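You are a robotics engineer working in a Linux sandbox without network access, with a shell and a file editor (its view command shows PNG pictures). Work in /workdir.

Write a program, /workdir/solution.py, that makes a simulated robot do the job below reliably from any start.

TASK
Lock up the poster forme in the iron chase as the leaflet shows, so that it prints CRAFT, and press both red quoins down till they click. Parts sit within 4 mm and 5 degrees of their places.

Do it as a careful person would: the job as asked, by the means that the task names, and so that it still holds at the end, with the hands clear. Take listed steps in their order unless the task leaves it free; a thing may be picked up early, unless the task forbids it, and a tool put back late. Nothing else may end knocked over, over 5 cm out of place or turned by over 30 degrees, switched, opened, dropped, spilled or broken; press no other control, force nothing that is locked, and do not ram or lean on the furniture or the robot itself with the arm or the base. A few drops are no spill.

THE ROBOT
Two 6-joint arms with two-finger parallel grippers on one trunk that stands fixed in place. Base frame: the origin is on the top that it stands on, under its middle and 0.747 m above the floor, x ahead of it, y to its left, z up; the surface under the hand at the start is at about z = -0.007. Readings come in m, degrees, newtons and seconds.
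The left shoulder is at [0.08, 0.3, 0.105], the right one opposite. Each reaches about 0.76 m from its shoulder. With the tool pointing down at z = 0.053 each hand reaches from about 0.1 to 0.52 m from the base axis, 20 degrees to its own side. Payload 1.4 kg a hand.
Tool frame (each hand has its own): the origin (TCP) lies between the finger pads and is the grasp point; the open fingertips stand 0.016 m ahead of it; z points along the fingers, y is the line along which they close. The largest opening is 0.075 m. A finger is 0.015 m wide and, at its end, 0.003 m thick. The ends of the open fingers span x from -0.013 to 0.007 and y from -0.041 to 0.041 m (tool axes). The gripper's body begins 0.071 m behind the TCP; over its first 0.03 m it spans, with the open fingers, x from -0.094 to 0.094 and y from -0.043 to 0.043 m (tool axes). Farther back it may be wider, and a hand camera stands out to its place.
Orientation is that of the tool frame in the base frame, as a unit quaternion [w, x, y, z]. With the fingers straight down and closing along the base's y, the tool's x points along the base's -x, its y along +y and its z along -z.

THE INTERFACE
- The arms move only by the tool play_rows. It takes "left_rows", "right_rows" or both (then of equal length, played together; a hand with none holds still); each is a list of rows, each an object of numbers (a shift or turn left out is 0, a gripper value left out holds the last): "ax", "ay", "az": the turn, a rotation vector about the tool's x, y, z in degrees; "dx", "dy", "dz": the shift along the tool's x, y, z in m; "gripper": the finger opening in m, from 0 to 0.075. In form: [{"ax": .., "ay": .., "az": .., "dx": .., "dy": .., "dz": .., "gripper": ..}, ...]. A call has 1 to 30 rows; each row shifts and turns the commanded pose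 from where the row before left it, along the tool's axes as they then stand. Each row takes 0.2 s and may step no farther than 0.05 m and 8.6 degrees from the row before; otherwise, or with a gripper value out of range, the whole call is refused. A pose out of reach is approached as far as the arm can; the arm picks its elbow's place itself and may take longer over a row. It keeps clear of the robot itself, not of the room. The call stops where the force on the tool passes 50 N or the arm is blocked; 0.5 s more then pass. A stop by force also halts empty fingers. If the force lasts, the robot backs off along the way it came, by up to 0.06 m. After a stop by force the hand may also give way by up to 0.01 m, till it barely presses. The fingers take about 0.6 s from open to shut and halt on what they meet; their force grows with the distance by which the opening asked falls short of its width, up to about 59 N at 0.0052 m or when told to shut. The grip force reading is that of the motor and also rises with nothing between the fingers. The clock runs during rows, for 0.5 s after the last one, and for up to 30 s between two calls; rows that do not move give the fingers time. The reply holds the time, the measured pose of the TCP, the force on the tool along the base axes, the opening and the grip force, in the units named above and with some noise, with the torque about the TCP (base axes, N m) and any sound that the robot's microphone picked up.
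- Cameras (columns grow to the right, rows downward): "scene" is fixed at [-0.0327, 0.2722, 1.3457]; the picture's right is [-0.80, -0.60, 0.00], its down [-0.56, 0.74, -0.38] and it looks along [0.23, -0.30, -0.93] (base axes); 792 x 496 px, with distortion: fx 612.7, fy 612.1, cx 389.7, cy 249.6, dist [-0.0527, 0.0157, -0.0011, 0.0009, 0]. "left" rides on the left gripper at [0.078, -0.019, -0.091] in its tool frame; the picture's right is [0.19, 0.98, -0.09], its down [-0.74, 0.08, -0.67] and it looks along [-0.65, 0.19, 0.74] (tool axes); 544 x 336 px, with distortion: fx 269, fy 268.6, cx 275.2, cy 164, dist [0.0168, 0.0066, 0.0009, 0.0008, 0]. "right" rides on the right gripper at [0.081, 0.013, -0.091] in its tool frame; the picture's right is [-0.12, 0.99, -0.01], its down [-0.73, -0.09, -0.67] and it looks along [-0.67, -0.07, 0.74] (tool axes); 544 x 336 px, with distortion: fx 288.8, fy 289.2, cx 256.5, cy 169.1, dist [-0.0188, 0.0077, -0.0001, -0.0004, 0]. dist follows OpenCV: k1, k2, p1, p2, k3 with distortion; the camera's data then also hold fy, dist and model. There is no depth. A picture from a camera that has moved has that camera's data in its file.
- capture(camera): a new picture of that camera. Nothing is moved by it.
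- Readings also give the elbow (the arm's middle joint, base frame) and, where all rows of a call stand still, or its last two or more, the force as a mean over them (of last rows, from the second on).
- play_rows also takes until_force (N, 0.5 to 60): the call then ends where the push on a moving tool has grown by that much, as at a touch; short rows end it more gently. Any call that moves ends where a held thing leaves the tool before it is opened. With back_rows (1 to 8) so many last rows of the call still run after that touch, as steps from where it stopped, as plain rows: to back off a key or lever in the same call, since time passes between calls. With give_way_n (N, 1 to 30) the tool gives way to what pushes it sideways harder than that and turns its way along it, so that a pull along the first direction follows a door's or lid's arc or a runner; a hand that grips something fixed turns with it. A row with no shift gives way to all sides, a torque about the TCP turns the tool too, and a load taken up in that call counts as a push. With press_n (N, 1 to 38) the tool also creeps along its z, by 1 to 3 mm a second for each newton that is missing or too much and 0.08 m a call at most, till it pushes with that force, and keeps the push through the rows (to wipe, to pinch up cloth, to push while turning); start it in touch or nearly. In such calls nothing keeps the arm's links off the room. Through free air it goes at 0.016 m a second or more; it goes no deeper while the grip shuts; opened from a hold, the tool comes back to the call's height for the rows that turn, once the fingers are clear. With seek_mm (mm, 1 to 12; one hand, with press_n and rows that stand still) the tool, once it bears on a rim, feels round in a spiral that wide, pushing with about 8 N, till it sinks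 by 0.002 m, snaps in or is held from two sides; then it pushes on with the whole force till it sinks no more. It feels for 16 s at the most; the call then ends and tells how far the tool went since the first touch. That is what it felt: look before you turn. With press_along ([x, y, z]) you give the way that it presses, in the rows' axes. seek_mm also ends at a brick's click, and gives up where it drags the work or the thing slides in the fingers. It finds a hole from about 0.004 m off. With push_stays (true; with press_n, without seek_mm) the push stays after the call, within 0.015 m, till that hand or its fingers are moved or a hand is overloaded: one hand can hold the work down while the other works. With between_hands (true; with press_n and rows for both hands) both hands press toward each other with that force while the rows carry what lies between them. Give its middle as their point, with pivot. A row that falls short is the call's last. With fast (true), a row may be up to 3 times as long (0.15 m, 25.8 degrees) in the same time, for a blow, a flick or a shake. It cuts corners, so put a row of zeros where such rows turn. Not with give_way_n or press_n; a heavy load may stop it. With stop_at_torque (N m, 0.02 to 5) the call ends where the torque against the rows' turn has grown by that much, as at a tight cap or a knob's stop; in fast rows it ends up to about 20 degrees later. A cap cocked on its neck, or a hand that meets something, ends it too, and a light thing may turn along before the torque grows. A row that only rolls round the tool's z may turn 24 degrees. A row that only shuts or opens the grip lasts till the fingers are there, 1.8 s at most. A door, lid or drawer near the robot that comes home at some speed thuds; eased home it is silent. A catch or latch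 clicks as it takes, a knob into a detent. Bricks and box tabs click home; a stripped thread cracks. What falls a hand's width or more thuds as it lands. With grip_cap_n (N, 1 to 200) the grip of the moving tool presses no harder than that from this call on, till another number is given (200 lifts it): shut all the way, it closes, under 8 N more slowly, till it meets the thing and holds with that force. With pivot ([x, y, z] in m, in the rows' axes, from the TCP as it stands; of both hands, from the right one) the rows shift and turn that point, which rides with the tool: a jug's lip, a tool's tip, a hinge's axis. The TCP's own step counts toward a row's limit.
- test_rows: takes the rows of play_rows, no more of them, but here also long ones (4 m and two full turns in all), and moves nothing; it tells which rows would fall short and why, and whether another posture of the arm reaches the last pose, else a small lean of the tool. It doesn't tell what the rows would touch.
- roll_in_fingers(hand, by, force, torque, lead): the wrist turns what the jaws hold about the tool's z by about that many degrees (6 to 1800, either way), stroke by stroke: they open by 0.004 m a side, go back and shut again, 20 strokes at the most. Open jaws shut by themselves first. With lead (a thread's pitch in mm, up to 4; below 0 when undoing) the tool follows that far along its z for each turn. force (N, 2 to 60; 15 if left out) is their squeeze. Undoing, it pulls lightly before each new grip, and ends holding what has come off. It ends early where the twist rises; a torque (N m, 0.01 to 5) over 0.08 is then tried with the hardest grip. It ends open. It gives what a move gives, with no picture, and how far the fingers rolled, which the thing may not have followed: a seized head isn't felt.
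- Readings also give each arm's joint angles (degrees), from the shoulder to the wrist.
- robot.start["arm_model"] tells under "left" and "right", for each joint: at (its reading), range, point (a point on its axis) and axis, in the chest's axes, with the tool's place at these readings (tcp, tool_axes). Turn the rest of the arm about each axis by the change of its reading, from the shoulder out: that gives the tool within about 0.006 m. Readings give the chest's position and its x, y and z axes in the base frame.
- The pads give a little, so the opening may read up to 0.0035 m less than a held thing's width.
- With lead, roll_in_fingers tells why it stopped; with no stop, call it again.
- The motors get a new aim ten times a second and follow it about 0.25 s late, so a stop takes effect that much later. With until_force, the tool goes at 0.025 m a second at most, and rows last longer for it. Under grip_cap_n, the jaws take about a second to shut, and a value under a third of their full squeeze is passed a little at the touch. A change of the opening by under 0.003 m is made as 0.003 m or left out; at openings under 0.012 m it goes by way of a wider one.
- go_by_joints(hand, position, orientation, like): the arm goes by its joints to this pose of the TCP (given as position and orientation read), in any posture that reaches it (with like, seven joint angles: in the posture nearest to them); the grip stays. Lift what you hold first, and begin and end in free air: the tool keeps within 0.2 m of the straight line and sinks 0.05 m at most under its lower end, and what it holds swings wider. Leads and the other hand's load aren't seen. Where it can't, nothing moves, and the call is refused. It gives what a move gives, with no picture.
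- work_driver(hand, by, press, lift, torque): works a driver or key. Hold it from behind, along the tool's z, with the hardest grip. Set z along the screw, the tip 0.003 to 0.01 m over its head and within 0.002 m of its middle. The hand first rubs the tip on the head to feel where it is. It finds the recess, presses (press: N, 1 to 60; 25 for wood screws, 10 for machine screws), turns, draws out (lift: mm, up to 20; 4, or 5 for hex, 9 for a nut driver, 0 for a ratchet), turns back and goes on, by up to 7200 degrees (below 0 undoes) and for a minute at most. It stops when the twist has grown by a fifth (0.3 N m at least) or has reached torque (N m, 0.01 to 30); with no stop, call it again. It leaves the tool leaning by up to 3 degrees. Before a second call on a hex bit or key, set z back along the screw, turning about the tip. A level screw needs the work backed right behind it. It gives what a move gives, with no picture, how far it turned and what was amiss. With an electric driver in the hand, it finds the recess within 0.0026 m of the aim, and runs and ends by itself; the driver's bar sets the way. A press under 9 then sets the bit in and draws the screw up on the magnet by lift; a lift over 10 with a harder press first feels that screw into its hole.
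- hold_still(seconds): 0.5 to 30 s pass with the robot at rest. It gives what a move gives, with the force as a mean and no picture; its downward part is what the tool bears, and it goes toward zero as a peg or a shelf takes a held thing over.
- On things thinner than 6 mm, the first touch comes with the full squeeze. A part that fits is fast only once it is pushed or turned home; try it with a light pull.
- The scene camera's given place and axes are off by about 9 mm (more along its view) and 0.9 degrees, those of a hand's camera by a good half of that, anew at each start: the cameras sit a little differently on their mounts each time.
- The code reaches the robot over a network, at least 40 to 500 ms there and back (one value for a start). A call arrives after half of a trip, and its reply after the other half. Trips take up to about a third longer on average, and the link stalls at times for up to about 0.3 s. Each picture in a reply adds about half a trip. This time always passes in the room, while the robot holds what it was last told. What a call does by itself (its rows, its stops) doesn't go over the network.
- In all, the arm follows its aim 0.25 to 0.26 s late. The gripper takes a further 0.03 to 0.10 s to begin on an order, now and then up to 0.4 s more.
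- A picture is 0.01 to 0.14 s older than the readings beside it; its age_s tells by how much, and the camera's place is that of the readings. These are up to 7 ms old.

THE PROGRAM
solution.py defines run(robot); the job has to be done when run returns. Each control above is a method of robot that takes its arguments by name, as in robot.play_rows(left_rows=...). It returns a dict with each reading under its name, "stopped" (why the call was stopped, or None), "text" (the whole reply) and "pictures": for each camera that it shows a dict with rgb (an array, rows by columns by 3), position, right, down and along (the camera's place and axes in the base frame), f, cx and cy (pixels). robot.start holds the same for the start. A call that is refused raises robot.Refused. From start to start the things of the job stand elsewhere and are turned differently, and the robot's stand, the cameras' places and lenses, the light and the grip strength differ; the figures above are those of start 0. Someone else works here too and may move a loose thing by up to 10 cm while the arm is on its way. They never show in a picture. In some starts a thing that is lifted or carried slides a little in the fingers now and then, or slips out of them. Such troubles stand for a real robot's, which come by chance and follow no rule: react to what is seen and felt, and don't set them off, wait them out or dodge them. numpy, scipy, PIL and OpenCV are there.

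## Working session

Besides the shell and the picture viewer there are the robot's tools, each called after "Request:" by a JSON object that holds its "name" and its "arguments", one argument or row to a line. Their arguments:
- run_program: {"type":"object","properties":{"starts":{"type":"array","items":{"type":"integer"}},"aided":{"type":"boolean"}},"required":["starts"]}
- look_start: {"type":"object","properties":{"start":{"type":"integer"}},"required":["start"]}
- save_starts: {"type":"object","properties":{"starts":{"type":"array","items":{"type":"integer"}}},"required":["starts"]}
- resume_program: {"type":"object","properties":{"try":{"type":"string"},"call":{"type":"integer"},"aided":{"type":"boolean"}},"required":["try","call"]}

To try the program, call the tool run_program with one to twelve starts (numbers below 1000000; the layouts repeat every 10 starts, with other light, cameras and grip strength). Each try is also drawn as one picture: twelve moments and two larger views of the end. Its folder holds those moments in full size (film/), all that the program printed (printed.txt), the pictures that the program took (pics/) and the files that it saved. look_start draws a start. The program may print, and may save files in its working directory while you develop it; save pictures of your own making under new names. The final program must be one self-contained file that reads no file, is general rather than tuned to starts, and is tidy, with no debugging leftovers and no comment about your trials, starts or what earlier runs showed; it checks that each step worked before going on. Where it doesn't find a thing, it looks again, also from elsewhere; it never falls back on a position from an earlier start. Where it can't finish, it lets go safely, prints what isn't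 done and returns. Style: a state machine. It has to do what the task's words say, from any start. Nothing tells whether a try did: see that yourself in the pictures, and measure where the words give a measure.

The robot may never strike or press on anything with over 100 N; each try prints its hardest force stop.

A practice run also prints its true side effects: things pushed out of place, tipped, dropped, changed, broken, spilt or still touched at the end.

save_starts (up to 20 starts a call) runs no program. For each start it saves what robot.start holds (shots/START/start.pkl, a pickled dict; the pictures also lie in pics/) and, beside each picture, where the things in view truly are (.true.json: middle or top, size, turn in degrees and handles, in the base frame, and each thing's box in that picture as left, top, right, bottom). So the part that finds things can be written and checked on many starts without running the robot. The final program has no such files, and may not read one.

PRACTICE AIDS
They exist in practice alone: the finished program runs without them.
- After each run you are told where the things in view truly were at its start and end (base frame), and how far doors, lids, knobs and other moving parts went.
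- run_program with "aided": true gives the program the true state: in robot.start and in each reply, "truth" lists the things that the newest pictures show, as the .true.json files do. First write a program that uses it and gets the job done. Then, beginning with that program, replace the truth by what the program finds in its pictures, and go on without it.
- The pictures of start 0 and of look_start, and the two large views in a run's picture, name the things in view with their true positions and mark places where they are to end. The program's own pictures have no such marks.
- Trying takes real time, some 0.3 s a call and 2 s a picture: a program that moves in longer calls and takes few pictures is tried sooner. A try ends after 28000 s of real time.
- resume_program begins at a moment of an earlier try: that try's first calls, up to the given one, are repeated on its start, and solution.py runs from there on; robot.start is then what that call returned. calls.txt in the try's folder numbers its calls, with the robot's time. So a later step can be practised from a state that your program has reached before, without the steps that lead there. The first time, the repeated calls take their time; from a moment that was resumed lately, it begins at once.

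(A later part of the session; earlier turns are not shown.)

```bash
cd /workdir && cat src/g_job.py | head -520
```

```text
# ------------------------------------------------------------------- the job

Place = namedtuple('Place', 'name kind u v yaw')
Loss = namedtuple('Loss', 'kind spot views')
# The forme in the leaflet's order: millimetres from the middle of the chase, v toward its head.
# Type prints mirrored, so CRAFT is set from right to left.
FORME = [Place('head strip', 'long strip', -19.1, 57.5, 0),
         *(Place('letter ' + k, k, u, 23.5, 0) for k, u in zip('TFARC', (-85.4, -56.9, -24, 12.3, 45.2))),
         Place('arrow', 'arrow', -19.1, -14.6, 0),
         Place('foot strip', 'long strip', -19.1, -35.8, 0), Place('side strip', 'short strip', 70.2, 10.9, 90),
         Place('side quoin', 'short quoin', 89.7, 10.9, 90), Place('foot quoin', 'long quoin', -19.1, -55.5, 0)]
QUOINS = FORME[-2:]
SWEEP = np.radians([[-100, -25, 92, 74, 62, 105], [-72, -5, 74, 74, 62, 105], [-45, -25, 92, 74, 62, 105],
                    [-20, -5, 74, 74, 62, 105], [5, -25, 92, 74, 62, 105], [25, -5, 74, 74, 62, 105],
                    [42, -25, 100, 74, 70, 105], [70, 0, 70, 74, 120, -105], [40, -35, 105, 74, 112, -105],
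                    [-5, -5, 76, 74, 118, -105], [-45, -35, 105, 74, 112, -105]])
State = enum.Enum('State', 'WAKE SURVEY CHOOSE SEARCH PICK RELAY RIGHT SET SNUG PRESS CHECK RECOVER UNLOAD LEAVE DONE')
# How often a state may be entered for one place of the forme.
PATIENCE = {State.SURVEY: 4, State.CHOOSE: 60, State.SEARCH: 30, State.PICK: 14, State.PRESS: 9, State.CHECK: 4, State.RECOVER: 12}


class Job:
    """The state machine. Each state is the method of its name, which returns the next state."""

    def __init__(self, robot):
        self.robot, self.world = robot, World(robot.start)
        self.planner = Planner(self.world)
        self.arms = {hand: Arm(robot, hand, self.world, self.planner) for hand in SIDE}
        self.arm = self.place = self.part = self.grasp = self.spot = self.end = self.lost = None
        self.tries, self.balks = Counter(), Counter()
        self.clicked, self.confirmed, self.fallen, self.gauged = set(), set(), set(), set()

    def run(self):
        state = State.WAKE
        after_setback = {State.WAKE: State.SURVEY, State.SURVEY: State.SURVEY, State.UNLOAD: State.LEAVE, State.LEAVE: State.DONE}
        while state != State.DONE:
            heard = self.clicks
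            try:
                state = getattr(self, state.name.lower())()
            except (Setback, self.robot.Refused) as trouble:
                print(f'{state.name}: {trouble}')
                state = after_setback.get(state, State.RECOVER)
            if self.clicks > heard and self.place in QUOINS:
                self.clicked.add(self.place)
            self.tries[state, self.place] += 1
            if self.tries[state, self.place] > PATIENCE.get(state, np.inf):
                state = State.UNLOAD

    # What is where

    @property
    def chase(self):
        return self.world.all('chase')[0]

    @property
    def load(self):
        return self.arm and self.arm.load

    @property
    def clicks(self):
        return sum(arm.clicks for arm in self.arms.values())

    def seat(self, place):
        return frame(rz(place.yaw * DEG), np.array([place.u * MM, place.v * MM, FLOOR]) * self.world.scale)

    def offset(self, body, place):
        """How far a part in the chase is from a place: (shift, turn)."""
        turn = wrap(yaw_of(body.pose) - place.yaw * DEG, np.pi if place.kind in PLAIN else 2 * np.pi)
        return body.pose[:3, 3] - self.seat(place)[:3, 3], turn

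    def occupant(self, place):
        """The part that lies at this place. A quoin that has balked twice does not count: it is to be set anew."""
        for body in self.world.all(place.kind):
            if isinstance(body.parent, Body) and self.balks[body] < 2:
                away, turn = self.offset(body, place)
                if np.linalg.norm(away) < 16 * MM and abs(turn) < 15 * DEG:
                    return body
        return None

    def slack(self, place):
        """How far the part at this place has yet to be pushed, and which way: (distance, heading)."""
        away, turn = self.offset(self.occupant(place), place)
        headings = np.radians([place.yaw, place.yaw + 180] if place in QUOINS else [180, 90])
        distance, heading = max((-away @ rz(heading)[:, 0], heading) for heading in headings)
        return max(distance, abs(turn) * 0.04), heading

    def loose_place(self):
        """The outermost place whose part is not up to its neighbours. Inner parts are given more leeway."""
        filled = list(itertools.takewhile(self.occupant, FORME))
        for place in reversed(filled):
            pushes = self.tries[State.SNUG, place]
            leeway = 1.3 + 0.15 * pushes if place in QUOINS else min((1.2 if place is filled[-1] else 2.2) + 0.4 * pushes, 3.2)
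            locked = place in self.clicked or self.clicked and place not in QUOINS
            if not locked and self.slack(place)[0] > leeway * MM and pushes < 7:
                return place
        return None

    def berth(self, seat, hold, beside, ahead):
        """The tool pose that sets a part down near its seat, with these gaps beside the fingers and across them."""
        across = np.abs((seat @ hold)[:2, 1]).round()
        u, v = across * beside + (1 - across) * ahead
        return self.chase.pose @ (shift(z=3.5 * MM) if self.place in QUOINS else shift(u, -v)) @ seat @ hold

    # Moving and looking

    def park(self):
        if self.arm:
            self.arm.travel(self.world.tool(self.arm.hand, PARK, 0))
            self.arm = None

    def use(self, hand):
        if self.arm is not self.arms[hand]:
            self.park()
        self.arm = self.arms[hand]
        return self.arm

    def reaches(self, grasp, pose):
        around = [shift(x * MM, y * MM, -2 * MM) @ pose for x, y in oblong(7, 7)]
        return self.use(grasp.hand).way_to(shift(z=HOVER) @ pose, grasp.gape, around) is not None

    def first_in_reach(self, options, aim, ignore=()):
        rated = [option for option in self.planner.rated(options, aim, ignore) if not self.load or option.hand == self.arm.hand]
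        for option in sorted(varied(rated, 2), key=lambda option: option.cost + 0.7 * (self.arms[option.hand] is not self.arm))[:14]:
            if self.reaches(option, aim(option)):
                return option
        raise Setback('neither hand reaches there')

    def overlook(self, spot):
        """Takes a picture of the spot from well above it, each time from a new side."""
        lookout = self.first_in_reach(self.planner.lookouts(spot, bool(self.load)), lambda option: option.hold)
        self.use(lookout.hand).travel(lookout.hold, 0)
        self.planner.eyes.append((lookout.hold @ self.world.mount[lookout.hand].pose)[:3, 3])
        return self.arm.look()

    def observe(self, subject, view=None):
        """Measures the part in hand, the subject and what else a picture shows well."""
        world, view = self.world, view or self.arm.look()
        world.doubt(subject, 1.5 * MM, 1.5 * MM / subject.shape.size.max())
        if self.load:
            world.doubt(self.load, 0.5 * MM, 0.01)
        matches = {body: world.measure(view, body, 12 * MM) for body in dict.fromkeys([self.load or subject, subject])}
        if not (matches[subject] or subject is self.load or world.vouched_for(view, subject)):
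            raise self.lose(subject)
        for body in world.things:
            if body not in matches and body.kind not in SPARE_LETTERS and world.expect(view, body)[0].pose[2, 3] < 0.35:
                matches[body] = world.measure(view, body, 6 * MM * (body.parent is not None))
        return matches

    def lose(self, body):
        self.lost = Loss(body.kind, (self.arm.pose @ body.pose if body.parent in SIDE else self.world.place_of(body))[:3, 3] * (1, 1, 0), [])
        if body.parent:
            self.fallen.add(body.kind)
        if body.kind != 'chase':
            self.world.things.remove(body)
        return Setback(f'the {body.kind} is not where it was')

    def lower_to(self, spot):
        arm, part = self.arm, self.load
        arm.travel(shift(z=HOVER) @ spot @ inv(part.pose))
        self.observe(part)
        arm.slide(shift(z=8 * MM) @ spot @ inv(part.pose), within=2 * MM)
        arm.approach(spot @ inv(part.pose), 0.004, 2 * MM)

    def let_go(self, parent):
        arm, part = self.arm, self.load
        pose = (inv(parent.pose) if parent else np.eye(4)) @ arm.pose @ part.pose
        self.world.put(part, parent, flat(pose, FLOOR * self.world.scale if parent else 0), 2 * MM, 0.03)
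        arm.grip(self.grasp.width + RELEASE)
        arm.lift()

    def see_settled(self, part):
        """Checks by sight that a part that has just been moved lies flat in the chase."""
        if not self.observe(self.chase).get(part) and not self.observe(self.chase, self.overlook(self.chase.pose[:3, 3])).get(part):
            raise self.lose(part)

    # States

    def wake(self):
        """Draws both hands back and up, and finds how their cameras sit."""
        for hand, arm in self.arms.items():
            near = frame(DOWN, SHOULDER[hand] + (0.24, 0, 0.04))
            arm.drive([np.minimum(inverse(hand, near), np.radians([180, 180, 180, 75, 180, 180])), PARK * (0, 1, 1, 1, 1, 1), SWEEP[4]])
            views = []
            for opening in (0.075, 0.05, 0.025, 0):
                arm.grip(opening)
                views.append(arm.look())
            self.world.fit_hand(views)
            arm.drive([PARK])
        return State.SURVEY

    def survey(self):
        """Sweeps both cameras over the table and the chase, a little differently each time, and maps it."""
        self.park()
        world, count = self.world, sum(n for (state, _), n in self.tries.items() if state == State.SURVEY)
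        postures = SWEEP + np.radians([(7, 0, -9)[count % 3], 0, 0, 0, 0, 0])
        views = [view for arm in self.arms.values() for view in arm.sweep(postures)]
        if not follow_chase(world, views):
            raise Setback('the chase is not in sight')
        for hand, arm in self.arms.items():
            views += arm.sweep([self.planner.vantage(hand, self.chase.pose[:3, 3], 0.48 * (-1) ** count)])
        if not map_table(world, views):
            raise Setback('only one hand has found the chase')
        self.planner.set_obstacles(carve(world, views))
        return State.CHOOSE

    def choose(self):
        """Goes through the leaflet and takes up the first thing that is not done."""
        if self.load:
            return self.plan_delivery()
        for state, self.place in [(State.SNUG, self.loose_place()),
                                  (State.PICK, next((place for place in FORME if not self.occupant(place)), None)),
                                  (State.PRESS, next((place for place in QUOINS if place not in self.clicked), None))]:
            if self.place:
                return self.plan_fetch() if state == State.PICK else state
        return State.CHECK

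    def routes(self, part, start, firsts, direct=True):
        """Ways to bring a part to its place, if need be by way of a spot on the table: (grasp, part, spot, end)."""
        planner, routes, aims = self.planner, [], []
        if part.lie:
            return self.rightings(part, start, firsts)
        for turn in (0, np.pi)[:1 + (part.kind in PLAIN)]:
            def aim(grasp, seat=self.seat(self.place) @ frame(rz(turn))):
                return shift(z=2 * MM) @ self.berth(seat, grasp.hold, 8 * MM, 3 * MM)
            routes += [(grasp, part, None, aim(grasp)) for grasp in varied(planner.rated(firsts, aim, [part])) if direct]
            aims.append(aim)
        if min((route[0].cost for route in routes), default=np.inf) > min((g.cost for g in firsts), default=np.inf) + 4:
            seconds = varied([grasp for aim in aims for grasp in planner.rated(planner.grasps(part), aim, [part])])
            relays = planner.relays(part, start, varied(firsts), seconds, self.chase.pose) if seconds else ()
            routes += [(grasp._replace(cost=grasp.cost + 2), part, spot, spot @ grasp.hold) for grasp, spot in relays]
        return sorted(routes, key=lambda route: route[0].cost)

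    def rightings(self, part, start, firsts):
        """Routes that tip a toppled part back over or, failing that, lay it down for a better grasp."""
        planner, stance, routes = self.planner, self.planner.tipped(part), []
        able = [g._replace(cost=g.cost + cost) for g in firsts if (cost := tipping_cost(g, stance)) < np.inf]
        seconds = varied([grasp._replace(hand=hand) for hand in SIDE for grasp in planner.grasps(part)], 1)
        for grasps, pose, extra in [(able, stance, 0), (firsts, np.eye(4), 40)]:
            relays = planner.relays(part, start, varied(grasps), seconds, self.chase.pose, pose)
            routes += [(grasp._replace(cost=grasp.cost + extra), part, spot, spot @ grasp.hold) for grasp, spot in relays]
        return sorted(routes, key=lambda route: route[0].cost)

    def needs_gauging(self, part):
        """A strip looks the same on its side, so after a fall only its width between the fingers tells."""
        return ('strip' in part.kind and part.kind in self.fallen and part not in self.gauged
                and self.tries[State.RIGHT, self.place] < 6)

    def delivery(self):
        return State.SET if self.spot is None else State.RIGHT if tilt_of(self.spot) > DEG else State.RELAY

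    def plan_fetch(self):
        """Chooses a part for the place, first of all one that lies astray in the chase, and a route for it."""
        world, taken, routes = self.world, [self.occupant(place) for place in FORME], []
        parts = [body for body in world.all(self.place.kind) if body not in taken]
        if not parts and world.strays:
            self.lost = Loss(self.place.kind, world.strays.pop(0), [])
            return State.SEARCH
        if not parts:
            return State.SURVEY
        for part in [body for body in parts if not gap_to(world, self.chase, world.place_of(body)[:3, 3])] or parts:
            start = world.place_of(part)
            grasps = [g._replace(cost=g.cost + 20 * (self.needs_gauging(part) and not is_square(g))) for g in self.planner.grasps(part)]
            routes += self.routes(part, start, self.planner.rated(grasps, lambda g: start @ g.approach, [part], True))
        for self.grasp, self.part, self.spot, self.end in sorted(routes, key=lambda route: route[0].cost)[:25]:
            if self.reaches(self.grasp, world.place_of(self.part) @ self.grasp.approach) and self.reaches(self.grasp, self.end):
                return State.PICK
        raise Setback(f'no way to fetch the {self.place.name}')

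    def plan_delivery(self):
        """Finds a way on for the part in hand. If it would not go in twice, it is laid down to be taken anew."""
        held = self.grasp._replace(hold=inv(self.load.pose), cost=0)
        for self.grasp, self.part, self.spot, self.end in self.routes(self.load, self.arm.pose, [held], self.tries[State.SET, self.place] < 3):
            if self.reaches(self.grasp, self.end):
                return self.delivery()
            self.planner.failures.append((self.arm.hand, self.end))
        raise Setback(f'no way on with the {self.place.name}')

    def search(self):
        """Looks for a lost thing from three sides round where it was, and then all over the table."""
        world, (kind, spot, views) = self.world, self.lost
        self.lost = self.lost if len(views) < 2 else None
        view, count = self.overlook(spot), len(world.all(kind))
        views.append(view)
        world.doubt(self.chase, 2 * MM, 0.01)
        found = world.measure(view, self.chase, 10 * MM) or follow_chase(world, [view])
        if kind != 'chase':
            for body in world.lying():
                if body.kind not in SPARE_LETTERS and body is not self.chase:
                    world.measure(view, body, 10 * MM)
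            if kind not in self.fallen:
                discover(world, [view])
            fall = len(views) > 1 and len(world.all(kind)) == count and find_fallen(world, views, kind, spot)
            if fall:
                self.planner.recognise(add_fallen(world, kind, fall))
            found = len(world.all(kind)) > count
        if found:
            self.lost = None
            return State.CHOOSE
        return State.SEARCH if self.lost else State.CHOOSE if self.load else State.SURVEY

    def pick(self):
        """Closes in on the part, looking twice, grips it and lifts it."""
        world, part, grasp, arm = self.world, self.part, self.grasp, self.use(self.grasp.hand)
        arm.travel(shift(z=HOVER) @ world.place_of(part) @ grasp.approach, grasp.gape)
        view = arm.look()
        self.observe(part, view)
        if not reads_true(world, view, part):
            raise self.lose(part)
        arm.slide(shift(z=20 * MM) @ world.place_of(part) @ grasp.approach, within=3 * MM)
        self.observe(part)
        arm.slide(world.place_of(part) @ grasp.approach, 0.006, 1.5 * MM)
        pose = inv(arm.pose) @ world.place_of(part)
        arm.grip(0)
        if not -4.5 * MM < arm.opening - grasp.width < 2.5 * MM:
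            arm.grip(grasp.gape)
            raise Setback(f'the fingers did not close on the {part.kind}')
        world.put(part, arm.hand, squared(pose, part.shape.size[2] * world.scale), 1.5 * MM, 0.01)
        self.tries[State.SET, self.place] = self.tries[State.SNUG, self.place] = self.balks[part] = 0
        arm.lift()
        if self.needs_gauging(part) and is_square(grasp):
            self.gauged.add(part)
            if arm.opening < grasp.width - 0.95 * MM:
                part.lie = 1
                return State.CHOOSE
        return self.delivery()

    def relay(self):
        """Lays the part on a free spot, from where it can be taken in another way."""
        self.lower_to(self.spot)
        self.let_go(None)
        self.observe(self.part)
        return State.CHOOSE

    def right(self):
        """Stands a toppled part on its edge and draws the fingers out lengthwise, so that it falls on its next face."""
        arm = self.arm
        self.lower_to(shift(z=-4 * MM) @ self.spot)
        arm.anchor()
        self.lose(self.part)
        arm.grip(self.grasp.width + RELEASE)
        arm.slide(shift(z=-2 * MM) @ arm.pose @ shift(z=-20 * MM), 0.002)
        arm.lift()
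        return State.SEARCH

    def set(self):
        """Lowers the part into the chase with room all round, and slides it up to its neighbours."""
        arm, part, seat = self.arm, self.part, self.seat(self.place)
        inward = (self.chase.pose @ seat)[:3, 1]
        if (self.end @ part.pose)[:3, 1] @ inward < 0:
            seat = seat @ frame(rz(np.pi))

        def aim(height, beside=11 * MM, ahead=5 * MM):
            return shift(z=height) @ self.berth(seat, inv(part.pose), beside, ahead)

        above = 17 * MM if self.place in QUOINS else TYPE_HIGH
        arm.travel(aim(HOVER))
        self.observe(self.chase)
        for aside in (shift(*inward * distance * MM) for distance in (0, 2, -2)):
            arm.slide(aside @ aim(above), within=2 * MM)
            if not self.observe(self.chase)[part]:
                self.world.doubt(part, 6 * MM, 0.2)
                raise Setback(f'the {part.kind} has shifted in the fingers')
            arm.slide(aside @ aim(above - 2 * MM), within=1 * MM)
            arm.approach(aside @ aim(2 * MM), 0.005, 2 * MM)
            if arm.pose[2, 3] < arm.goal[2, 3] + 2.5 * MM and arm.miss(arm.goal) < 6 * MM:
                break
            self.world.doubt(part, 1 * MM, 0.05)
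        else:
            raise Setback(f'the {self.place.name} does not go down')
        if self.place not in QUOINS:
            self.observe(self.chase)
            arm.slide(aim(0.5 * MM, 7.5 * MM, 0), 0.003, 1 * MM)
        self.let_go(self.chase)
        if self.place in QUOINS:
            part.pose = shift(z=1 * MM) @ part.pose
        self.see_settled(part)
        return State.CHOOSE

    def snug(self):
        """Pushes the part up to its place with shut fingers, low down where there is room for them."""
        world, part, heading = self.world, self.occupant(self.place), frame(rz(self.slack(self.place)[1]))
        length, _, height = np.abs(inv(heading) @ self.seat(self.place))[:3, :3] @ part.shape.size * world.scale
        now, due = (apply(inv(heading), pose[:3, 3]) for pose in (part.pose, self.seat(self.place)))
        options, beyond = [], 1.5 * MM * (self.place not in QUOINS)
        for behind, level, cost in [(4.5 * MM, 6 * MM, 0), (2 * MM, 8 * MM, 0), (4.5 * MM, (height + 12 * MM) / 2 - MM, 3)]:
            start, end = (heading @ shift(x - length / 2, now[1], due[2] + level) for x in (now[0] - behind, due[0] + beyond))
            options += self.planner.pokes(start, end, height - level + 2 * MM, cost)
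        poke = self.first_in_reach(options, lambda option: self.chase.pose @ option.approach)
        if poke.cost > 25:
            raise Setback(f'no room to push the {self.place.name}')
        arm = self.use(poke.hand)
        arm.travel(shift(z=30 * MM) @ self.chase.pose @ poke.approach, 0)
        self.observe(self.chase)
        if self.slack(self.place)[0] < 1.2 * MM:
            return State.CHOOSE
        arm.slide(shift(z=20 * MM) @ self.chase.pose @ poke.approach, within=1.5 * MM)
        arm.slide(self.chase.pose @ poke.approach, 0.005, 1.5 * MM)
        for body in world.on(self.chase):
            world.doubt(body, 0.7 * MM, 0.01)
        world.put(part, self.chase, heading @ shift(due[0] - now[0]) @ inv(heading) @ part.pose, 2 * MM, 0.04)
        arm.slide(self.chase.pose @ poke.hold, 0.003, 1.5 * MM)
        arm.slide(shift(*(self.chase.pose @ heading)[:3, :3] @ (-4 * MM, 0, 2 * MM)) @ arm.pose)
        arm.lift()
        self.see_settled(part)
        return State.CHOOSE

    def press(self):
        """Stands both fingertips on a quoin and presses it down, harder and harder, until it clicks."""
        quoin = self.occupant(self.place)

        def top(height):
            return self.chase.pose @ flat(quoin.pose, (FLOOR + quoin.shape.size[2]) * self.world.scale + height)

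        across = frame(rz(np.pi / 2))
        options = [poke._replace(width=9 * MM, gape=9 * MM) for poke in self.planner.pokes(across, across, 0)]
        poke = self.first_in_reach(options, lambda option: top(5 * MM) @ option.hold)
        arm = self.use(poke.hand)
        arm.travel(top(30 * MM) @ poke.hold, poke.gape)
        self.observe(self.chase)
        if self.loose_place():
            return State.CHOOSE
        heard = arm.clicks
        arm.slide(top(6 * MM) @ poke.hold, 0.005, 1 * MM)
        arm.slide(top(-2 * MM) @ poke.hold, 0.003)
        home = arm.clicks > heard or arm.bear_down((10, 18, 26, 32, 38, 38))
        self.world.put(quoin, self.chase, flat(quoin.pose, FLOOR * self.world.scale), 1.5 * MM, 0.02)
        arm.lift()
        if not home:
            self.tries[State.SNUG, self.place] = 0
            self.balks[quoin] += 1
            self.see_settled(quoin)
            raise Setback(f'the {self.place.name} did not click')
        return State.CHOOSE

    def check(self):
        """Looks at the forme from above, until every part has been seen in its place."""
        matches = self.observe(self.chase, self.overlook(self.chase.pose[:3, 3]))
        for place in FORME:
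            part = self.occupant(place)
            if matches.get(part):
                away, turn = self.offset(part, place)
                self.confirmed.update([place] * bool(np.linalg.norm(away) < 4 * MM and abs(turn) < 5 * DEG))
        return State.LEAVE if len(self.confirmed) == len(FORME) else State.CHECK

    def recover(self):
        """Brings the hand clear after a setback, and notes not to do it the same way again."""
        arm = self.arm
        if arm:
            if not self.lost or self.lost.kind == 'chase':
                self.planner.failures.append((arm.hand, arm.goal))
            if arm.load and arm.opening < self.grasp.width - 5 * MM:
                raise self.lose(arm.load)
            if arm.pose[2, 3] < 0.06:
                arm.lift()
        return State.SEARCH if self.lost else State.CHOOSE

    def unload(self):
        """Sets down what is still in hand, where the job can't be finished."""
        if self.load:
            self.arm.touch_down()
            self.let_go(None)
        return State.LEAVE

    def leave(self):
        undone = [f'the {place.name} is not ' + ('checked' if self.occupant(place) else 'set') for place in FORME if place not in self.confirmed]
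        undone += [f'the {place.name} has not clicked' for place in QUOINS if place not in self.clicked]
        print('Not done: ' + ', '.join(undone) if undone else 'The forme is locked up.')
        self.park()
        return State.DONE


def squared(pose, height):
    """The pose in tool axes that a part takes when the pads close on it: centred, and turned to face them."""
    pose = pose @ frame(rz(wrap(np.arctan2(pose[1, 1], pose[1, 0]), np.pi / 2)))
    return shift(y=-apply(pose, (0, 0, height - 5 * MM))[1]) @ pose


def varied(grasps, count=3):
    """The best few grasps for each hand and each way round."""
    groups = {}
    for grasp in sorted(grasps, key=lambda g: g.cost):
        groups.setdefault((grasp.hand, *grasp.hold[:3, 1].round()), []).append(grasp)
    return [grasp for group in groups.values() for grasp in group[:count]]


def run(robot):
    Job(robot).run()
```

```bash
cd /workdir && cat t14.py; cat lg.sh mkres.sh; cat src/z_dev.py; ls runs | tr '\n' ' '
```

```text
# press summary per run
from dv import *
import os
def tq(s,key):
    t=s['truth'] or []
    ch=[u for u in t if u['name']=='iron chase'];q=[u for u in t if key in u['name']]
    if not ch or not q: return '?'
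    C=frame(rz(ch[0]['yaw']*DEG),ch[0]['centre']);p=apply(inv(C),q[0]['centre'])*1000
    return f"({p[0]:.1f} {p[1]:.1f} {p[2]:.1f}) foot {(q[0]['foot_top_z'][0]-ch[0]['foot_top_z'][0])*1000:.1f} t{q[0]['tilt']}"
for r in sys.argv[1:]:
    R=runof(r);print('==',r,'scale',round(snap(r,-1)[0].world.scale,3));rec=R['rec'];ev=[];first=None
    for i,(c,n,k,rep) in enumerate(rec):
        if 'press_n' in k:
            first=first or c
            h='left' if 'left_rows' in k else 'right'
            if k['press_n']==8 or 'p0' not in dir(): p0=np.array(rec[i-1][3][h+'_position'])
            d=(np.array(rep[h+'_position'])-p0)*1000
            ev.append((c,f"  {k['press_n']}:{rep[h+'_wrist_force'][2]:.0f}N({d[0]:.0f},{d[1]:.0f},{d[2]:.0f}){rep.get('heard','')}"))
    S=[s for s in R['snaps'] if s['call']>(first or 1e9)-10]
    ev+=[(s['call'],f"\n S {tq(s,'short wedge')} L {tq(s,'long wedge')}") for s in S]
    print(''.join(e for _,e in sorted(ev))[1:])
#!/bin/bash
# lg.sh 15_10 [from] [to] [v]  : log without the measure lines unless v
d=$(printf "runs/%03d_start%s" ${1%_*} ${1#*_})
awk -F'[][ ]' -v a=${2:-0} -v b=${3:-99999} '$2>=a && $2<=b' $d/log.txt | if [ "$4" = v ]; then cat; elif [ "$4" = s ]; then grep -v "\]   [ slt]\|  grip"; else grep -v "\]       "; fi | cut -c1-${W:-170}
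#!/bin/bash
# mkres.sh RUN_START snap_index body.py : dev solution that goes on from a saved Job; body.py defines go(job)
./build.sh
d=$(printf "/workdir/runs/%03d_start%s" ${1%_*} ${1#*_})
python3 - "$d" $2 $3 <<'P'
import pickle,sys,base64,zlib
R=pickle.load(open(sys.argv[1]+'/snaps.pkl','rb'));k=int(sys.argv[2]);s=R['snaps'][k]
blob=base64.b64encode(zlib.compress(pickle.dumps((s['job'],[h for n,h in R['heights'] if n<=k+1][-1],s['call'])))).decode()
open('solution.py','a').write(f'''
BLOB = "{blob}"
class Up(pickle.Unpickler):
    def persistent_load(s, p):
        return SPY[0] if p == 'robot' else None if p == 'big' else SHAPES[p[1:]] if p[0] == 'S' and p[1:] in SHAPES else globals()[p]
SPY = []
def make_job(spy):
    import base64, zlib
    SPY.append(spy); j, h, CALLS[0] = pickle.loads(zlib.decompress(base64.b64decode(BLOB)))
    Body.lie = 0; World.strays = []; job = Up(io.BytesIO(j)).load(); job.planner.set_obstacles(h.astype(float)); return job
'''+open(sys.argv[3]).read())
print('resume at call',s['call'])
P


# ================================================================= DEV ONLY
import pickle, io, time, traceback, os
LOG = []; CALLS = [0]; JOB = []; SNAPS = []; TRUTH = {}; NOW = [0]
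def L(*a): LOG.append(f'[{CALLS[0]} {NOW[0]:.0f}s] ' + ' '.join(str(x) for x in a))
def mm(v): return '(' + ' '.join(f'{x*1000:.1f}' for x in v) + ')'
def dg(v): return '<' + ' '.join(f'{x/DEG:.1f}' for x in np.atleast_1d(v)) + '>'
class Pk(pickle.Pickler):
    def persistent_id(self, o):
        if isinstance(o, type) and globals().get(o.__name__) is o and o.__name__ in ('World', 'Body', 'Grasp', 'Place', 'Job', 'Arm', 'Planner', 'State', 'Loss'): return o.__name__
        if isinstance(o, View): return 'big'
        if isinstance(o, Shape): return 'S' + [k for k in SHAPES if SHAPES[k] is o][0]
        if isinstance(o, Spy): return 'robot'
        if isinstance(o, np.ndarray) and o.size > 80000: return 'big'
def dumps(o):
    b = io.BytesIO(); Pk(b).dump(o); return b.getvalue()
class Spy:
    def __init__(s, r): s.r = r; s.start = r.start; s.Refused = r.Refused; s.last = None; s.rec = []
    def __getattr__(s, n):
        def f(**k):
            CALLS[0] += 1
            try: r = getattr(s.r, n)(**k)
            except s.Refused as e: L('REFUSED', n, e); raise
            NOW[0] = r.get('time', NOW[0])
            if n == 'capture':
                s.last = r
                for t in r.get('truth', []): TRUTH[t['name']] = [u for u in r['truth'] if u['name'] == t['name']]
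            r2 = {a: b for a, b in r.items() if a not in ('pictures', 'truth')}
            s.rec.append((CALLS[0], n, k, r2))
            extra = {a: b for a, b in r2.items() if a not in s.start and a not in ('stopped', 'text', 'stops so far') and 'joints allow' not in a and 'mean force' not in a}
            if r.get('stopped') or (extra and n != 'test_rows' and n != 'capture') or (n == 'test_rows' and 'short' in r['text']): L('  !', n, r.get('stopped'), extra)
            if 'press_n' in k or 'until_force' in k:
                h = 'left' if 'left_rows' in k else 'right'; L('  press', k.get('press_n'), mm(r[h + '_position']), r[h + '_wrist_force'])
            return r
        return f
def wrap_method(cls, name, after=None, before=None):
    old = getattr(cls, name)
    def new(self, *a, **k):
        b = before(self, *a, **k) if before else None
        r = old(self, *a, **k)
        if after: after(self, r, b, *a, **k)
        return r
    setattr(cls, name, new)
def a_look(arm, view, b):
    d = dict(arm.robot.last['pictures'][arm.hand]); d['rgb'] = cv2.imencode('.png', d['rgb'])[1].tobytes()
    SNAPS.append(dict(call=CALLS[0], job=dumps(JOB[0]), view=tuple(view[:4]), data=d, truth=arm.robot.last.get('truth')))
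    L(f'  look #{len(SNAPS)-1}', arm.hand, mm(arm.pose[:3, 3]), dg(arm.joints))
wrap_method(Arm, 'look', a_look)
def a_measure(w, m, b, view, body, *a, **k):
    if JOB[0].arm and w.in_sight(view, body) >= 0.2:
        s = step_of(inv(b) @ w.expect(view, body)[0].pose)
        L('     ', body.kind, 'held' if body.parent in SIDE else 'in' if body.parent else '', f'sup {m.support:.2f} n {m.count} mis {m.misfit:.2f} res {m.residue:.2f} d {mm(s[3:])} {dg(s[:3])}' if m else f'NONE sight {w.in_sight(view, body):.2f}')
wrap_method(World, 'measure', a_measure, lambda w, view, body, *a, **k: w.expect(view, body)[0].pose)
def a_slide(arm, r, b, goal, pace=0, within=np.inf, *a, **k):
    L(f'  slide n={CALLS[0]-b} miss {arm.miss(goal)*1000:.1f}/{within*1000:.1f}', mm(arm.pose[:3, 3] - goal[:3, 3]), 'z', mm(goal[2:3, 3]), 'F', arm.force)
wrap_method(Arm, 'slide', a_slide, lambda *a, **k: CALLS[0])
wrap_method(Arm, 'travel', lambda arm, r, b, goal, *a, **k: L('  travel', arm.hand, mm(goal[:3, 3]), 'err', mm(arm.pose[:3, 3] - goal[:3, 3])))
wrap_method(Arm, 'grip', lambda arm, r, b, o: L('  grip', mm([o, arm.opening])))
HEIGHTS = []
wrap_method(Planner, 'set_obstacles', lambda p, r, b, h: HEIGHTS.append((len(SNAPS), h.astype('f2'))))
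def true_offset(job, place):
    ch = TRUTH.get('iron chase')
    key = {'arrow': 'arrow', 'long strip': 'long furn', 'short strip': 'short furn', 'long quoin': 'long wedge', 'short quoin': 'short wedge'}.get(place.kind, f' {place.kind.lower()} letter')
    ts = [t for n in TRUTH if key in n for t in TRUTH[n]]
    if not ch or not ts: return ''
    C = frame(rz(ch[0]['yaw'] * DEG), ch[0]['centre'])
    d = [(apply(inv(C), t['centre'])[:2] - job.seat(place)[:2, 3], t) for t in ts]
    e, t = min(d, key=lambda x: np.linalg.norm(x[0]))
    return f"true {mm(e)} {wrap(t['yaw']-ch[0]['yaw'],90):.0f} z{(t['foot_top_z'][0]-ch[0]['foot_top_z'][0])*1000:.0f} t{t['tilt']}"
def status(job, places):
    return '; '.join(f'{p.name} {mm(job.offset(job.occupant(p), p)[0])}{dg(job.offset(job.occupant(p), p)[1])} {true_offset(job, p)}' for p in places if p and job.occupant(p))
for _s in State:
    if _s != State.DONE:
        def _b(job, n=_s.name):
            if n != 'CHOOSE': L(n, job.place.name if job.place else '', f'cpu {time.process_time():.0f}')
            if n == 'PICK': L('  grasp', job.grasp.hand, f'w {job.grasp.width*1000:.1f} cost {job.grasp.cost:.1f} tilt {180-tilt_of(job.grasp.approach)/DEG:.0f}', 'at', mm(job.world.place_of(job.part)[:3, 3]), 'relay ' + mm(job.spot[:2, 3]) if job.spot is not None else '')
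        def _a(job, r, b, n=_s.name):
            if n in ('SET', 'SNUG', 'PRESS'): L('  =>', status(job, [job.place]))
            if n in ('SURVEY',): L('  => scale', round(job.world.scale, 4), [(b.kind, mm(b.pose[:2, 3])) for b in job.world.on(None)])
        wrap_method(Job, _s.name.lower(), _a, _b)
def true_of(kind):
    key = {'arrow': 'arrow', 'long strip': 'long furn', 'short strip': 'short furn', 'long quoin': 'long wedge', 'short quoin': 'short wedge'}.get(kind, f' {kind.lower()} letter')
    return ' | '.join(f"{mm(t['centre'])} yaw {t['yaw']} tilt {t['tilt']} z {mm(t['foot_top_z'])}" for n in TRUTH if key in n for t in TRUTH[n])
_ff = find_fallen
def find_fallen(world, views, kind, spot):
    f = _ff(world, views, kind, spot)
    L('FALL', kind, f and f'score {f.score:.2f} lie {f.lie} {mm(f.pose[:3, 3])} yaw {yaw_of(f.pose)/DEG:.0f} tilt {tilt_of(f.pose)/DEG:.0f}', 'TRUE', true_of(kind))
    return f
_print = print
def print(*a): L('PRINT', *a); _print(f'[{CALLS[0]}]', *a)
def make_job(spy): return Job(spy)
def go(job): job.run()
def run(robot):
    spy = Spy(robot); job = make_job(spy); JOB.append(job)
    try: go(job)
    except Exception: L(traceback.format_exc()); print(traceback.format_exc()[-250:])
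    finally:
        L('END', status(job, FORME))
        _print(f'calls {CALLS[0]} looks {len(SNAPS)} t {NOW[0]:.0f} cpu {time.process_time():.0f} scale {job.world.scale:.3f} clicked {len(job.clicked)}')
        open('log.txt', 'w').write('\n'.join(LOG) + '\n')
        pickle.dump(dict(snaps=SNAPS, heights=HEIGHTS, rec=spy.rec), open('snaps.pkl', 'wb'))
002_start1 003_start0 004_start0 004_start3 005_start0 005_start4 006_start0 006_start4 007_start2 007_start20 007_start21 007_start23 007_start24 007_start26 007_start27 007_start28 007_start29 007_start5 008_start15 009_start28 010_start28 011_start0 012_start1 012_start8 013_start10 013_start13 014_start10 015_start10 015_start13 016_start10 016_start13 017_start10 017_start11 017_start12 017_start13 018_start10 018_start11 018_start12 018_start13 018_start14 018_start15 018_start16 018_start17 018_start18 018_start19 019_start14 019_start15 019_start16 019_start17 019_start18 019_start19 020_start14 020_start19 020_start30 020_start31 020_start32 020_start33 020_start34 020_start39 020_start41 020_start43 021_start31 022_start31 023_start0 024_start31 024_start33 024_start35 024_start36 024_start37 024_start38 025_start40 025_start42 025_start45 025_start46 027_start45 027_start55 027_start65 027_start75 028_start200 028_start201 028_start202 028_start203 028_start204 028_start205 028_start206 028_start207 028_start208 028_start209 029_start209 030_start200 031_start200 032_start200 033_start210 033_start211 033_start213 033_start214 033_start215 033_start217 033_start219 033_start229 033_start239 033_start249 034_start51 034_start53 034_start54 034_start57 034_start59 034_start68 035_start57 036_start57 037_start57 038_start57 039_start57 040_start57 041_start57 
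```

```bash
cd /workdir && export OMP_NUM_THREADS=1; python3 t14.py 33_219 33_239 33_249 33_210 33_211 33_213 33_214 33_215 33_217 2>&1 | cut -c1-220 | head -120
```

```text
== 33_219 scale 0.92
 S ? L ?
 S ? L ?  10:12N(-0,-0,-1)  18:17N(-1,-1,-1)  26:26N(-1,-1,-3)snap
 S ? L ?  10:10N(-86,82,-5)  18:19N(-86,82,-5)  26:26N(-87,82,-8)snap
 S ? L ?
 S ? L ?
== 33_239 scale 0.92

== 33_249 scale 0.921
 S ? L ?
 S ? L ?  10:10N(-2,-2,-1)  18:17N(-2,-2,-1)  26:25N(-2,-2,-3)snap
 S ? L ?  10:10N(-85,83,-2)  18:20N(-85,83,-3)  26:27N(-87,85,-6)snap
 S ? L ?
 S ? L ?
== 33_210 scale 0.958
 S ? L ?
 S ? L ?  10:11N(67,-269,-4)  18:18N(67,-269,-6)snap
 S ? L ?  10:11N(-1,-178,-5)  18:18N(-1,-178,-6)snap
 S ? L ?
 S ? L ?
== 33_211 scale 0.963
 S ? L ?
 S ? L ?  10:9N(50,-342,-9)snap
 S ? L ?  10:10N(-24,-228,-7)  18:18N(-24,-228,-8)snap
 S ? L ?
== 33_213 scale 0.949
 S ? L ?
 S ? L ?  10:11N(63,-109,-6)  18:16N(63,-109,-6)  26:23N(63,-109,-8)snap
 S ? L ?  10:10N(-16,-18,-7)  18:17N(-16,-18,-7)  26:24N(-17,-18,-9)snap
 S ? L ?
== 33_214 scale 0.941
 S ? L ?
 S ? L ?  10:10N(99,-20,-5)  18:15N(100,-20,-6)snap
 S ? L ?  10:11N(18,74,-6)  18:17N(18,74,-6)snap
 S ? L ?
== 33_215 scale 1.04
 S ? L ?
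 S ? L ?  10:8N(48,-357,-5)snap
 S ? L ?  10:11N(-6,-236,-2)  18:18N(-6,-236,-3)snap
 S ? L ?
== 33_217 scale 0.954
 S ? L ?  10:11N(77,49,-3)  18:17N(76,49,-3)  26:24N(76,48,-5)snap
 S ? L ?  10:12N(29,159,-2)  18:18N(29,159,-2)  26:26N(29,159,-4)snap
 S ? L ?
```

```bash
cd /workdir && export OMP_NUM_THREADS=1; W=230 ./lg.sh 41_57 785 830 | head -70; grep -n "press \|heard" runs/041_start57/log.txt | cut -c1-200 | head -60
```

```text
[785 1473s]   ! play_rows None {'left_still pressing with': 26}
[785 1473s]   press 26 (323.1 130.7 35.7) [2.0, 2.9, 24.4]
[786 1475s]   ! play_rows None {'left_still pressing with': 32}
[786 1475s]   press 32 (321.3 131.6 32.8) [1.2, 2.0, 29.1]
[787 1478s]   ! play_rows None {'left_still pressing with': 38}
[787 1478s]   press 38 (321.1 131.4 30.6) [0.5, 3.7, 37.0]
[788 1480s]   ! play_rows None {'left_still pressing with': 38}
[788 1480s]   press 38 (321.1 131.3 30.5) [0.2, 4.8, 39.1]
[790 1483s]   slide n=1 miss 0.9/inf (-0.6 0.6 -0.0) z (84.5) F [-0.2, 0.0, -0.4]
[791 1483s]   look #78 left (322.9 128.5 84.5) <25.7 14.7 97.6 65.7 86.3 36.3>
[791 1483s] PRINT the side quoin did not click
[791 1483s] RECOVER side quoin cpu 100
[791 1483s] PRESS side quoin cpu 100
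[793 1488s]   travel left (226.6 391.8 268.7) err (-0.7 1.2 1.6)
[797 1500s]   travel right (327.4 126.1 70.2) err (-0.8 0.1 1.4)
[798 1500s]   look #79 right (328.1 126.2 72.2) <62.3 41.0 61.2 64.0 84.9 -108.2>
[802 1508s]   slide n=4 miss 0.7/1.0 (-0.1 0.2 -0.6) z (46.2) F [-0.6, -1.2, -0.2]
[803 1511s]   slide n=1 miss 4.8/inf (0.4 1.3 4.6) z (38.2) F [-0.8, 0.8, 4.8]
[804 1513s]   ! play_rows None {'right_still pressing with': 10}
[804 1513s]   press 10 (319.5 146.9 47.2) [-1.3, -1.0, 9.6]
[805 1516s]   ! play_rows None {'right_still pressing with': 18}
[805 1516s]   press 18 (320.0 147.4 46.3) [-1.9, -2.3, 13.7]
[806 1518s]   ! play_rows None {'right_still pressing with': 26}
[806 1518s]   press 26 (339.7 180.5 47.3) [-3.1, -3.3, 16.3]
[808 1521s]   slide n=1 miss 5.7/inf (0.9 0.2 -5.6) z (87.3) F [0.3, 0.5, -1.2]
[809 1521s]   look #80 right (348.9 162.8 81.7) <63.0 39.8 64.4 50.7 87.7 -108.4>
[809 1521s] PRINT the chase is not where it was
[809 1521s] RECOVER side quoin cpu 102
[809 1521s] SEARCH side quoin cpu 102
[812 1534s]   travel right (215.0 -392.9 260.8) err (1.7 -0.4 2.9)
[815 1538s]   travel left (303.1 201.9 127.5) err (-0.4 1.9 -1.9)
[816 1538s]   look #81 left (303.0 203.9 125.6) <1.4 -4.8 113.2 66.9 72.2 58.3>
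[816 1538s] SEARCH side quoin cpu 106
[819 1549s]   travel left (272.9 255.2 171.0) err (-0.9 -0.0 0.2)
[820 1549s]   look #82 left (272.1 255.1 171.2) <35.9 -24.2 119.0 70.7 108.3 -60.0>
[820 1549s] SEARCH side quoin cpu 108
[824 1560s]   travel left (437.1 246.2 126.5) err (-0.1 0.4 -0.3)
[825 1560s]   look #83 left (437.0 246.5 126.1) <-11.7 16.2 95.5 60.0 60.3 73.0>
[825 1560s] SURVEY side quoin cpu 110
[827 1567s]   travel left (226.7 391.9 268.8) err (-0.9 -0.8 1.3)
[829 1573s]   look #84 left (163.4 551.2 335.6) <-92.9 -25.2 92.7 74.0 62.5 104.2>
461:[705 1338s]   press 10 (324.6 132.2 38.0) [1.8, -0.4, 10.2]
462:[706 1341s]   ! play_rows None {'left_still pressing with': 18, 'heard': 'snap'}
463:[706 1341s]   press 18 (324.5 131.6 36.1) [2.2, -0.3, 15.9]
484:[717 1357s]   press 10 (324.9 132.2 36.7) [1.6, -1.0, 11.0]
486:[718 1360s]   press 18 (324.9 131.7 35.9) [1.2, 0.2, 16.2]
488:[719 1362s]   press 26 (324.2 131.5 35.2) [2.0, 0.7, 24.3]
490:[720 1364s]   press 32 (322.6 131.1 32.9) [0.4, 1.7, 30.3]
492:[721 1367s]   press 38 (321.9 131.5 30.0) [0.0, 1.6, 36.4]
494:[722 1369s]   press 38 (322.0 131.5 29.9) [0.2, 2.3, 38.3]
526:[734 1387s]   press 10 (324.4 131.6 36.0) [0.4, -0.9, 9.8]
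528:[735 1390s]   press 18 (324.3 131.7 35.1) [1.1, 0.8, 17.4]
530:[736 1392s]   press 26 (324.0 131.3 34.8) [0.6, 0.8, 24.1]
532:[737 1394s]   press 32 (322.5 132.2 32.5) [0.9, 1.1, 30.7]
534:[738 1397s]   press 38 (321.7 132.2 29.6) [-0.8, 2.5, 37.1]
536:[739 1399s]   press 38 (321.7 132.2 29.5) [0.1, 2.1, 38.3]
569:[752 1418s]   ! play_rows None {'heard': 'pop'}
613:[770 1446s]   press 10 (324.4 133.2 38.0) [1.9, 1.0, 11.6]
614:[771 1448s]   ! play_rows None {'left_still pressing with': 18, 'heard': 'snap'}
615:[771 1448s]   press 18 (324.7 132.6 36.9) [1.0, 0.8, 16.1]
636:[783 1468s]   press 10 (323.9 131.2 37.4) [1.5, 0.4, 9.9]
638:[784 1470s]   press 18 (323.6 130.6 36.8) [1.5, 0.6, 17.4]
640:[785 1473s]   press 26 (323.1 130.7 35.7) [2.0, 2.9, 24.4]
642:[786 1475s]   press 32 (321.3 131.6 32.8) [1.2, 2.0, 29.1]
644:[787 1478s]   press 38 (321.1 131.4 30.6) [0.5, 3.7, 37.0]
646:[788 1480s]   press 38 (321.1 131.3 30.5) [0.2, 4.8, 39.1]
682:[804 1513s]   press 10 (319.5 146.9 47.2) [-1.3, -1.0, 9.6]
684:[805 1516s]   press 18 (320.0 147.4 46.3) [-1.9, -2.3, 13.7]
686:[806 1518s]   press 26 (339.7 180.5 47.3) [-3.1, -3.3, 16.3]
762:[891 1721s]   ! play_rows None {'heard': 'pop'}
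806:[914 1760s]   press 10 (348.9 170.7 37.6) [0.7, 0.3, 9.7]
807:[915 1763s]   ! play_rows None {'left_still pressing with': 18, 'heard': 'snap'}
808:[915 1763s]   press 18 (348.9 170.2 36.2) [1.6, 1.5, 16.7]
829:[926 1779s]   press 10 (347.6 167.7 36.3) [0.7, -1.6, 10.3]
831:[927 1782s]   press 18 (347.6 167.6 35.9) [1.6, -0.7, 16.1]
833:[928 1784s]   press 26 (347.2 167.4 34.7) [0.1, -0.8, 24.0]
835:[929 1786s]   press 32 (345.9 167.9 32.9) [0.7, -1.1, 30.4]
837:[930 1789s]   press 38 (345.2 168.1 29.7) [-0.2, -0.5, 36.9]
839:[931 1791s]   press 38 (345.1 167.8 29.4) [0.7, -0.3, 38.9]
874:[941 1806s]   press 10 (351.5 173.5 37.9) [-0.6, 1.0, 10.3]
876:[942 1808s]   press 18 (351.3 173.0 37.4) [1.9, 1.1, 17.0]
878:[943 1811s]   press 26 (350.9 173.0 36.3) [0.6, 3.5, 23.9]
880:[944 1813s]   press 32 (349.1 173.8 33.8) [0.3, 5.0, 29.4]
882:[945 1816s]   press 38 (349.1 173.7 31.3) [-0.6, 6.7, 37.6]
884:[946 1818s]   press 38 (349.2 173.7 31.1) [0.0, 6.1, 37.8]
919:[959 1838s]   ! play_rows None {'heard': 'pop'}
962:[979 1871s]   press 10 (349.4 171.3 37.7) [1.3, 0.0, 10.4]
963:[980 1873s]   ! play_rows None {'left_still pressing with': 18, 'heard': 'snap'}
964:[980 1873s]   press 18 (349.5 171.1 36.2) [1.3, 0.7, 16.7]
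982:[992 1893s]   press 10 (349.0 170.0 35.8) [1.6, -0.9, 10.6]
984:[993 1895s]   press 18 (348.9 170.1 35.0) [1.1, -0.5, 16.6]
986:[994 1898s]   press 26 (348.6 169.6 34.3) [0.7, 0.0, 23.9]
988:[995 1900s]   press 32 (346.9 170.2 32.4) [0.2, 1.0, 30.4]
990:[996 1902s]   press 38 (346.4 170.1 29.0) [0.2, 1.6, 35.9]
992:[997 1904s]   press 38 (346.4 170.1 28.9) [0.0, -0.2, 39.2]
1032:[1007 1920s]   press 10 (349.2 171.1 36.6) [0.4, -0.3, 10.5]
1034:[1008 1922s]   press 18 (349.0 170.5 36.2) [0.8, 0.9, 16.4]
1036:[1009 1925s]   press 26 (348.9 169.8 35.5) [-0.3, 1.8, 23.5]
1038:[1010 1927s]   press 32 (346.8 170.3 33.0) [0.7, 2.2, 30.2]
1040:[1011 1930s]   press 38 (346.5 170.4 30.1) [-0.8, 3.3, 37.4]
1042:[1012 1932s]   press 38 (346.5 170.3 30.0) [0.0, 3.1, 38.0]
```

```bash
cd /workdir && cat x5.py; cat inj.py; cat src/dev.py | head -30; cat dv.py | head -60
```

```text
def go(job):
    job.gauged.clear()
    old = Job.search
    def search(self):
        r = old(self)
        if r == State.CHOOSE: self.world.things[-1].lie = 1; self.gauged.add(self.world.things[-1])
        return r
    Job.search = search
    state = State.CHOOSE
    while job.tries[State.RIGHT, 0] < 8 or state != State.CHOOSE:
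        job.tries[state, 0] += 1
        if job.tries[state, 0] > 40: break
        try: state = getattr(job, state.name.lower())()
        except Setback as e: print(e); state = State.RECOVER
    for l in []:
        if 'FALL' in l: _print([x for x in l.split('TRUE')[1].split('|') if '384.0 232' not in x])
def tr(arm):
    arm.look(); t = [x for x in arm.robot.last['truth'] if 'long furn' in x['name'] and abs(x['centre'][0]-.384) > .01]
    return f"{mm(arm.pose[[0,2], 3])} F{arm.force[2]} " + (f"x{t[0]['centre'][0]*1000:.0f} t{t[0]['tilt']} z{t[0]['foot_top_z'][0]*1000:.0f}" if t else '-')
def right(self):
    arm = self.arm; o = [len(SNAPS)]
    self.lower_to(shift(z=-4*MM) @ self.spot); arm.anchor(); o += [f'goal {arm.goal[2,3]*1000:.1f} lean {180 - tilt_of(arm.pose) / DEG:.0f} roll {self.grasp.hold[2,1]:.2f}', tr(arm)]
    self.lose(self.part)
    arm.grip(self.grasp.width + RELEASE); o.append(tr(arm))
    arm.slide(shift(z=-2 * MM) @ arm.pose @ shift(z=-20 * MM), 0.002); o.append(tr(arm))
    arm.lift(); _print(*o, sep=' | ')
    return State.SEARCH
Job.right = right

# ---- drop injection
RNG = [None]; DROPPED = set(); PROB = 0.55
_drive = Arm.drive; _travel = Arm.travel; CARRY = [False]
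def travel_i(arm, *a, **k):
    CARRY[0] = True
    try: return _travel(arm, *a, **k)
    finally: CARRY[0] = False
def drive_i(arm, postures, pace=0.035, opening=None):
    job = JOB[0]
    if RNG[0] is None: RNG[0] = np.random.default_rng(int(job.robot.start['pictures']['scene']['rgb'].sum()) + SEED)
    if CARRY[0] and arm.load and job.place not in DROPPED:
        DROPPED.add(job.place)
        if RNG[0].random() < PROB:
            poses = arm.timed(postures, pace); n = max(2, min(29, int(len(poses) * RNG[0].uniform(.15, 1))))
            rows = arm.rows(poses[:n]); rows[-2]['gripper'] = arm.opening + 0.005
            arm.play(rows); arm.play([{'gripper': 0}]); arm.anchor()
            L('INJECT drop', job.place.name, n, 'of', len(poses), mm(arm.pose[:3, 3]))
            raise Setback('injected drop')
    return _drive(arm, postures, pace, opening)
Arm.travel = travel_i; Arm.drive = drive_i
SEED = 0
def print(*a):
    L('PRINT', *a)
    if 'injected' not in a[0] and 'RECOVER' not in a[0]: _print(f'[{CALLS[0]}]', str(a[0])[:90])

import pickle, time
def cam_of(p):
    return frame(np.array([p['right'], p['down'], p['along']]).T, p['position'])
def look_pose(hand, X, eye, at, pref=0):
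    z = np.array(at, float) - eye; z /= np.linalg.norm(z)
    x = np.cross(z, [0.01, 0.002, 1]); x /= np.linalg.norm(x)
    best = None
    for a in range(-180, 180, 5):
        T = frame(np.array([x, np.cross(z, x), z]).T @ rz(np.radians(a)), eye) @ inv(X)
        if ok(hand, T, 3) and T[2,3] > 0.06:
            q = ik(hand, T)
            c = abs(q[5] - np.radians(pref)) + abs(q[4] - np.pi / 2)
            if best is None or c < best[0]: best = (c, T)
def gbj(robot, hand, T):
    q = np.insert(np.degrees(ik(hand, T)), 2, 0)
    return robot.go_by_joints(hand=hand, position=[float(x) for x in T[:3, 3]], orientation=quat(T[:3, :3]), like=[float(x) for x in q])
def show(r, h, T=None):
    P = pose_of(r, h)
    e = '' if T is None else ('err', ((P[:3, 3] - T[:3, 3]) * 1000).round(1).tolist(), np.degrees(Rot.from_matrix(P[:3, :3] @ T[:3, :3].T).as_rotvec()).round(1).tolist(), np.degrees(joints_of(r,h)-ik(h,T)).round(1).tolist())
    print(round(r['time'], 1), r[h + '_position'], r[h + '_wrist_force'], r[h+'_opening'], r['stopped'], list(r['pictures']), *e)
from lib import *
import pickle,glob,time,sys
from mont import mont
np.set_printoptions(precision=3,suppress=True,linewidth=170)
def overlay(pic,items,s=1,gain=1,only=None):
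    im=cv2.resize(np.clip(pic.rgb[...,::-1]*gain*110/pic.level,0,255).astype('u1'),None,fx=s,fy=s,interpolation=cv2.INTER_CUBIC)
    for k,it in enumerate(items[:only]):
        sk=Sketch(pic,[it]+items[:k]+items[k+1:],fine=2)
        for u in sk.edges()[1]:
            x,y=np.rint((u+.5)*s-.5).astype(int); im[y:y+1+(s>2),x:x+1+(s>2)]=(255,255,0) if k%2 else (255,0,255)
    return im
import lib,io
lib.Body.lie=0; lib.World.strays=[]
class Up(pickle.Unpickler):
    def persistent_load(s,p):
        if p in('robot','big'): return None
        if p[1:] in SHAPES and p[0]=='S': return SHAPES[p[1:]]
        return getattr(lib,p)
_R={}
def rundir(r):
    a,b=str(r).split('_');return f'/workdir/runs/{int(a):03d}_start{b}'
def runof(r):
    if r not in _R: _R.clear();_R[r]=pickle.load(open(rundir(r)+'/snaps.pkl','rb'))
    return _R[r]
def snap(r,k,obst=False):
    R=runof(r);s=R['snaps'][k];J=Up(io.BytesIO(s['job'])).load();d=dict(s['data']);d['rgb']=cv2.imdecode(np.frombuffer(d['rgb'],'u1'),1)
    J.__dict__.setdefault("balks",Counter()); J.planner.__dict__.setdefault("eyes",[])
    v=View(*s['view'],Picture(d,J.world.gains[s['view'][0]]));J.world.attend(v);J.truth=s['truth']
    if obst: J.planner.set_obstacles([h for n,h in R['heights'] if n<=k%len(R['snaps'])+1][-1].astype(float))
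    return J,v
def show(r,ks,n=3,s=1,ov=True,out='v/a.png',crop=None):
    ims=[]
    for k in ks:
        J,v=snap(r,k);W=J.world
        im=overlay(v.picture,[W.expect(v,v.hand)[0]]+W.scenery(v) if ov else [],s)
        if crop: im=np.ascontiguousarray(im[crop[1]*s:crop[3]*s,crop[0]*s:crop[2]*s])
        cv2.putText(im,str(k),(3,14),0,.5,(0,255,0),1);ims.append(im)
    mont(ims,n,out)
def spy_locals(fn,name,*a,**k):
    got=[]
    def prof(fr,ev,arg):
        if ev=='return' and fr.f_code.co_name==name: got.append(dict(fr.f_locals,ret=arg))
    sys.setprofile(prof)
    try: r=fn(*a,**k)
    finally: sys.setprofile(None)
    return r,got
def draw_refine(g,size=420):
    p=g['picture'];sk=g['sketch'];lo=sk.low;s=max(1,min(5,int(size/sk.size.max())))
    im=cv2.resize(np.clip(p.rgb[sk.crop][...,::-1]*110/p.level,0,255).astype('u1'),None,fx=s,fy=s,interpolation=cv2.INTER_CUBIC)
    if 'met' in g:
        for u,m,f,t in zip(p.project(apply(g['pose'],g['points'])),g['met'],g['found'],g['trust']):
            x,y=np.rint((u-lo+.5)*s-.5).astype(int);k=1+(t>.5)+(m==0);im[y:y+k,x:x+k]=(0,255,0) if m else (0,255,255) if f else (0,0,255)
    return im
```

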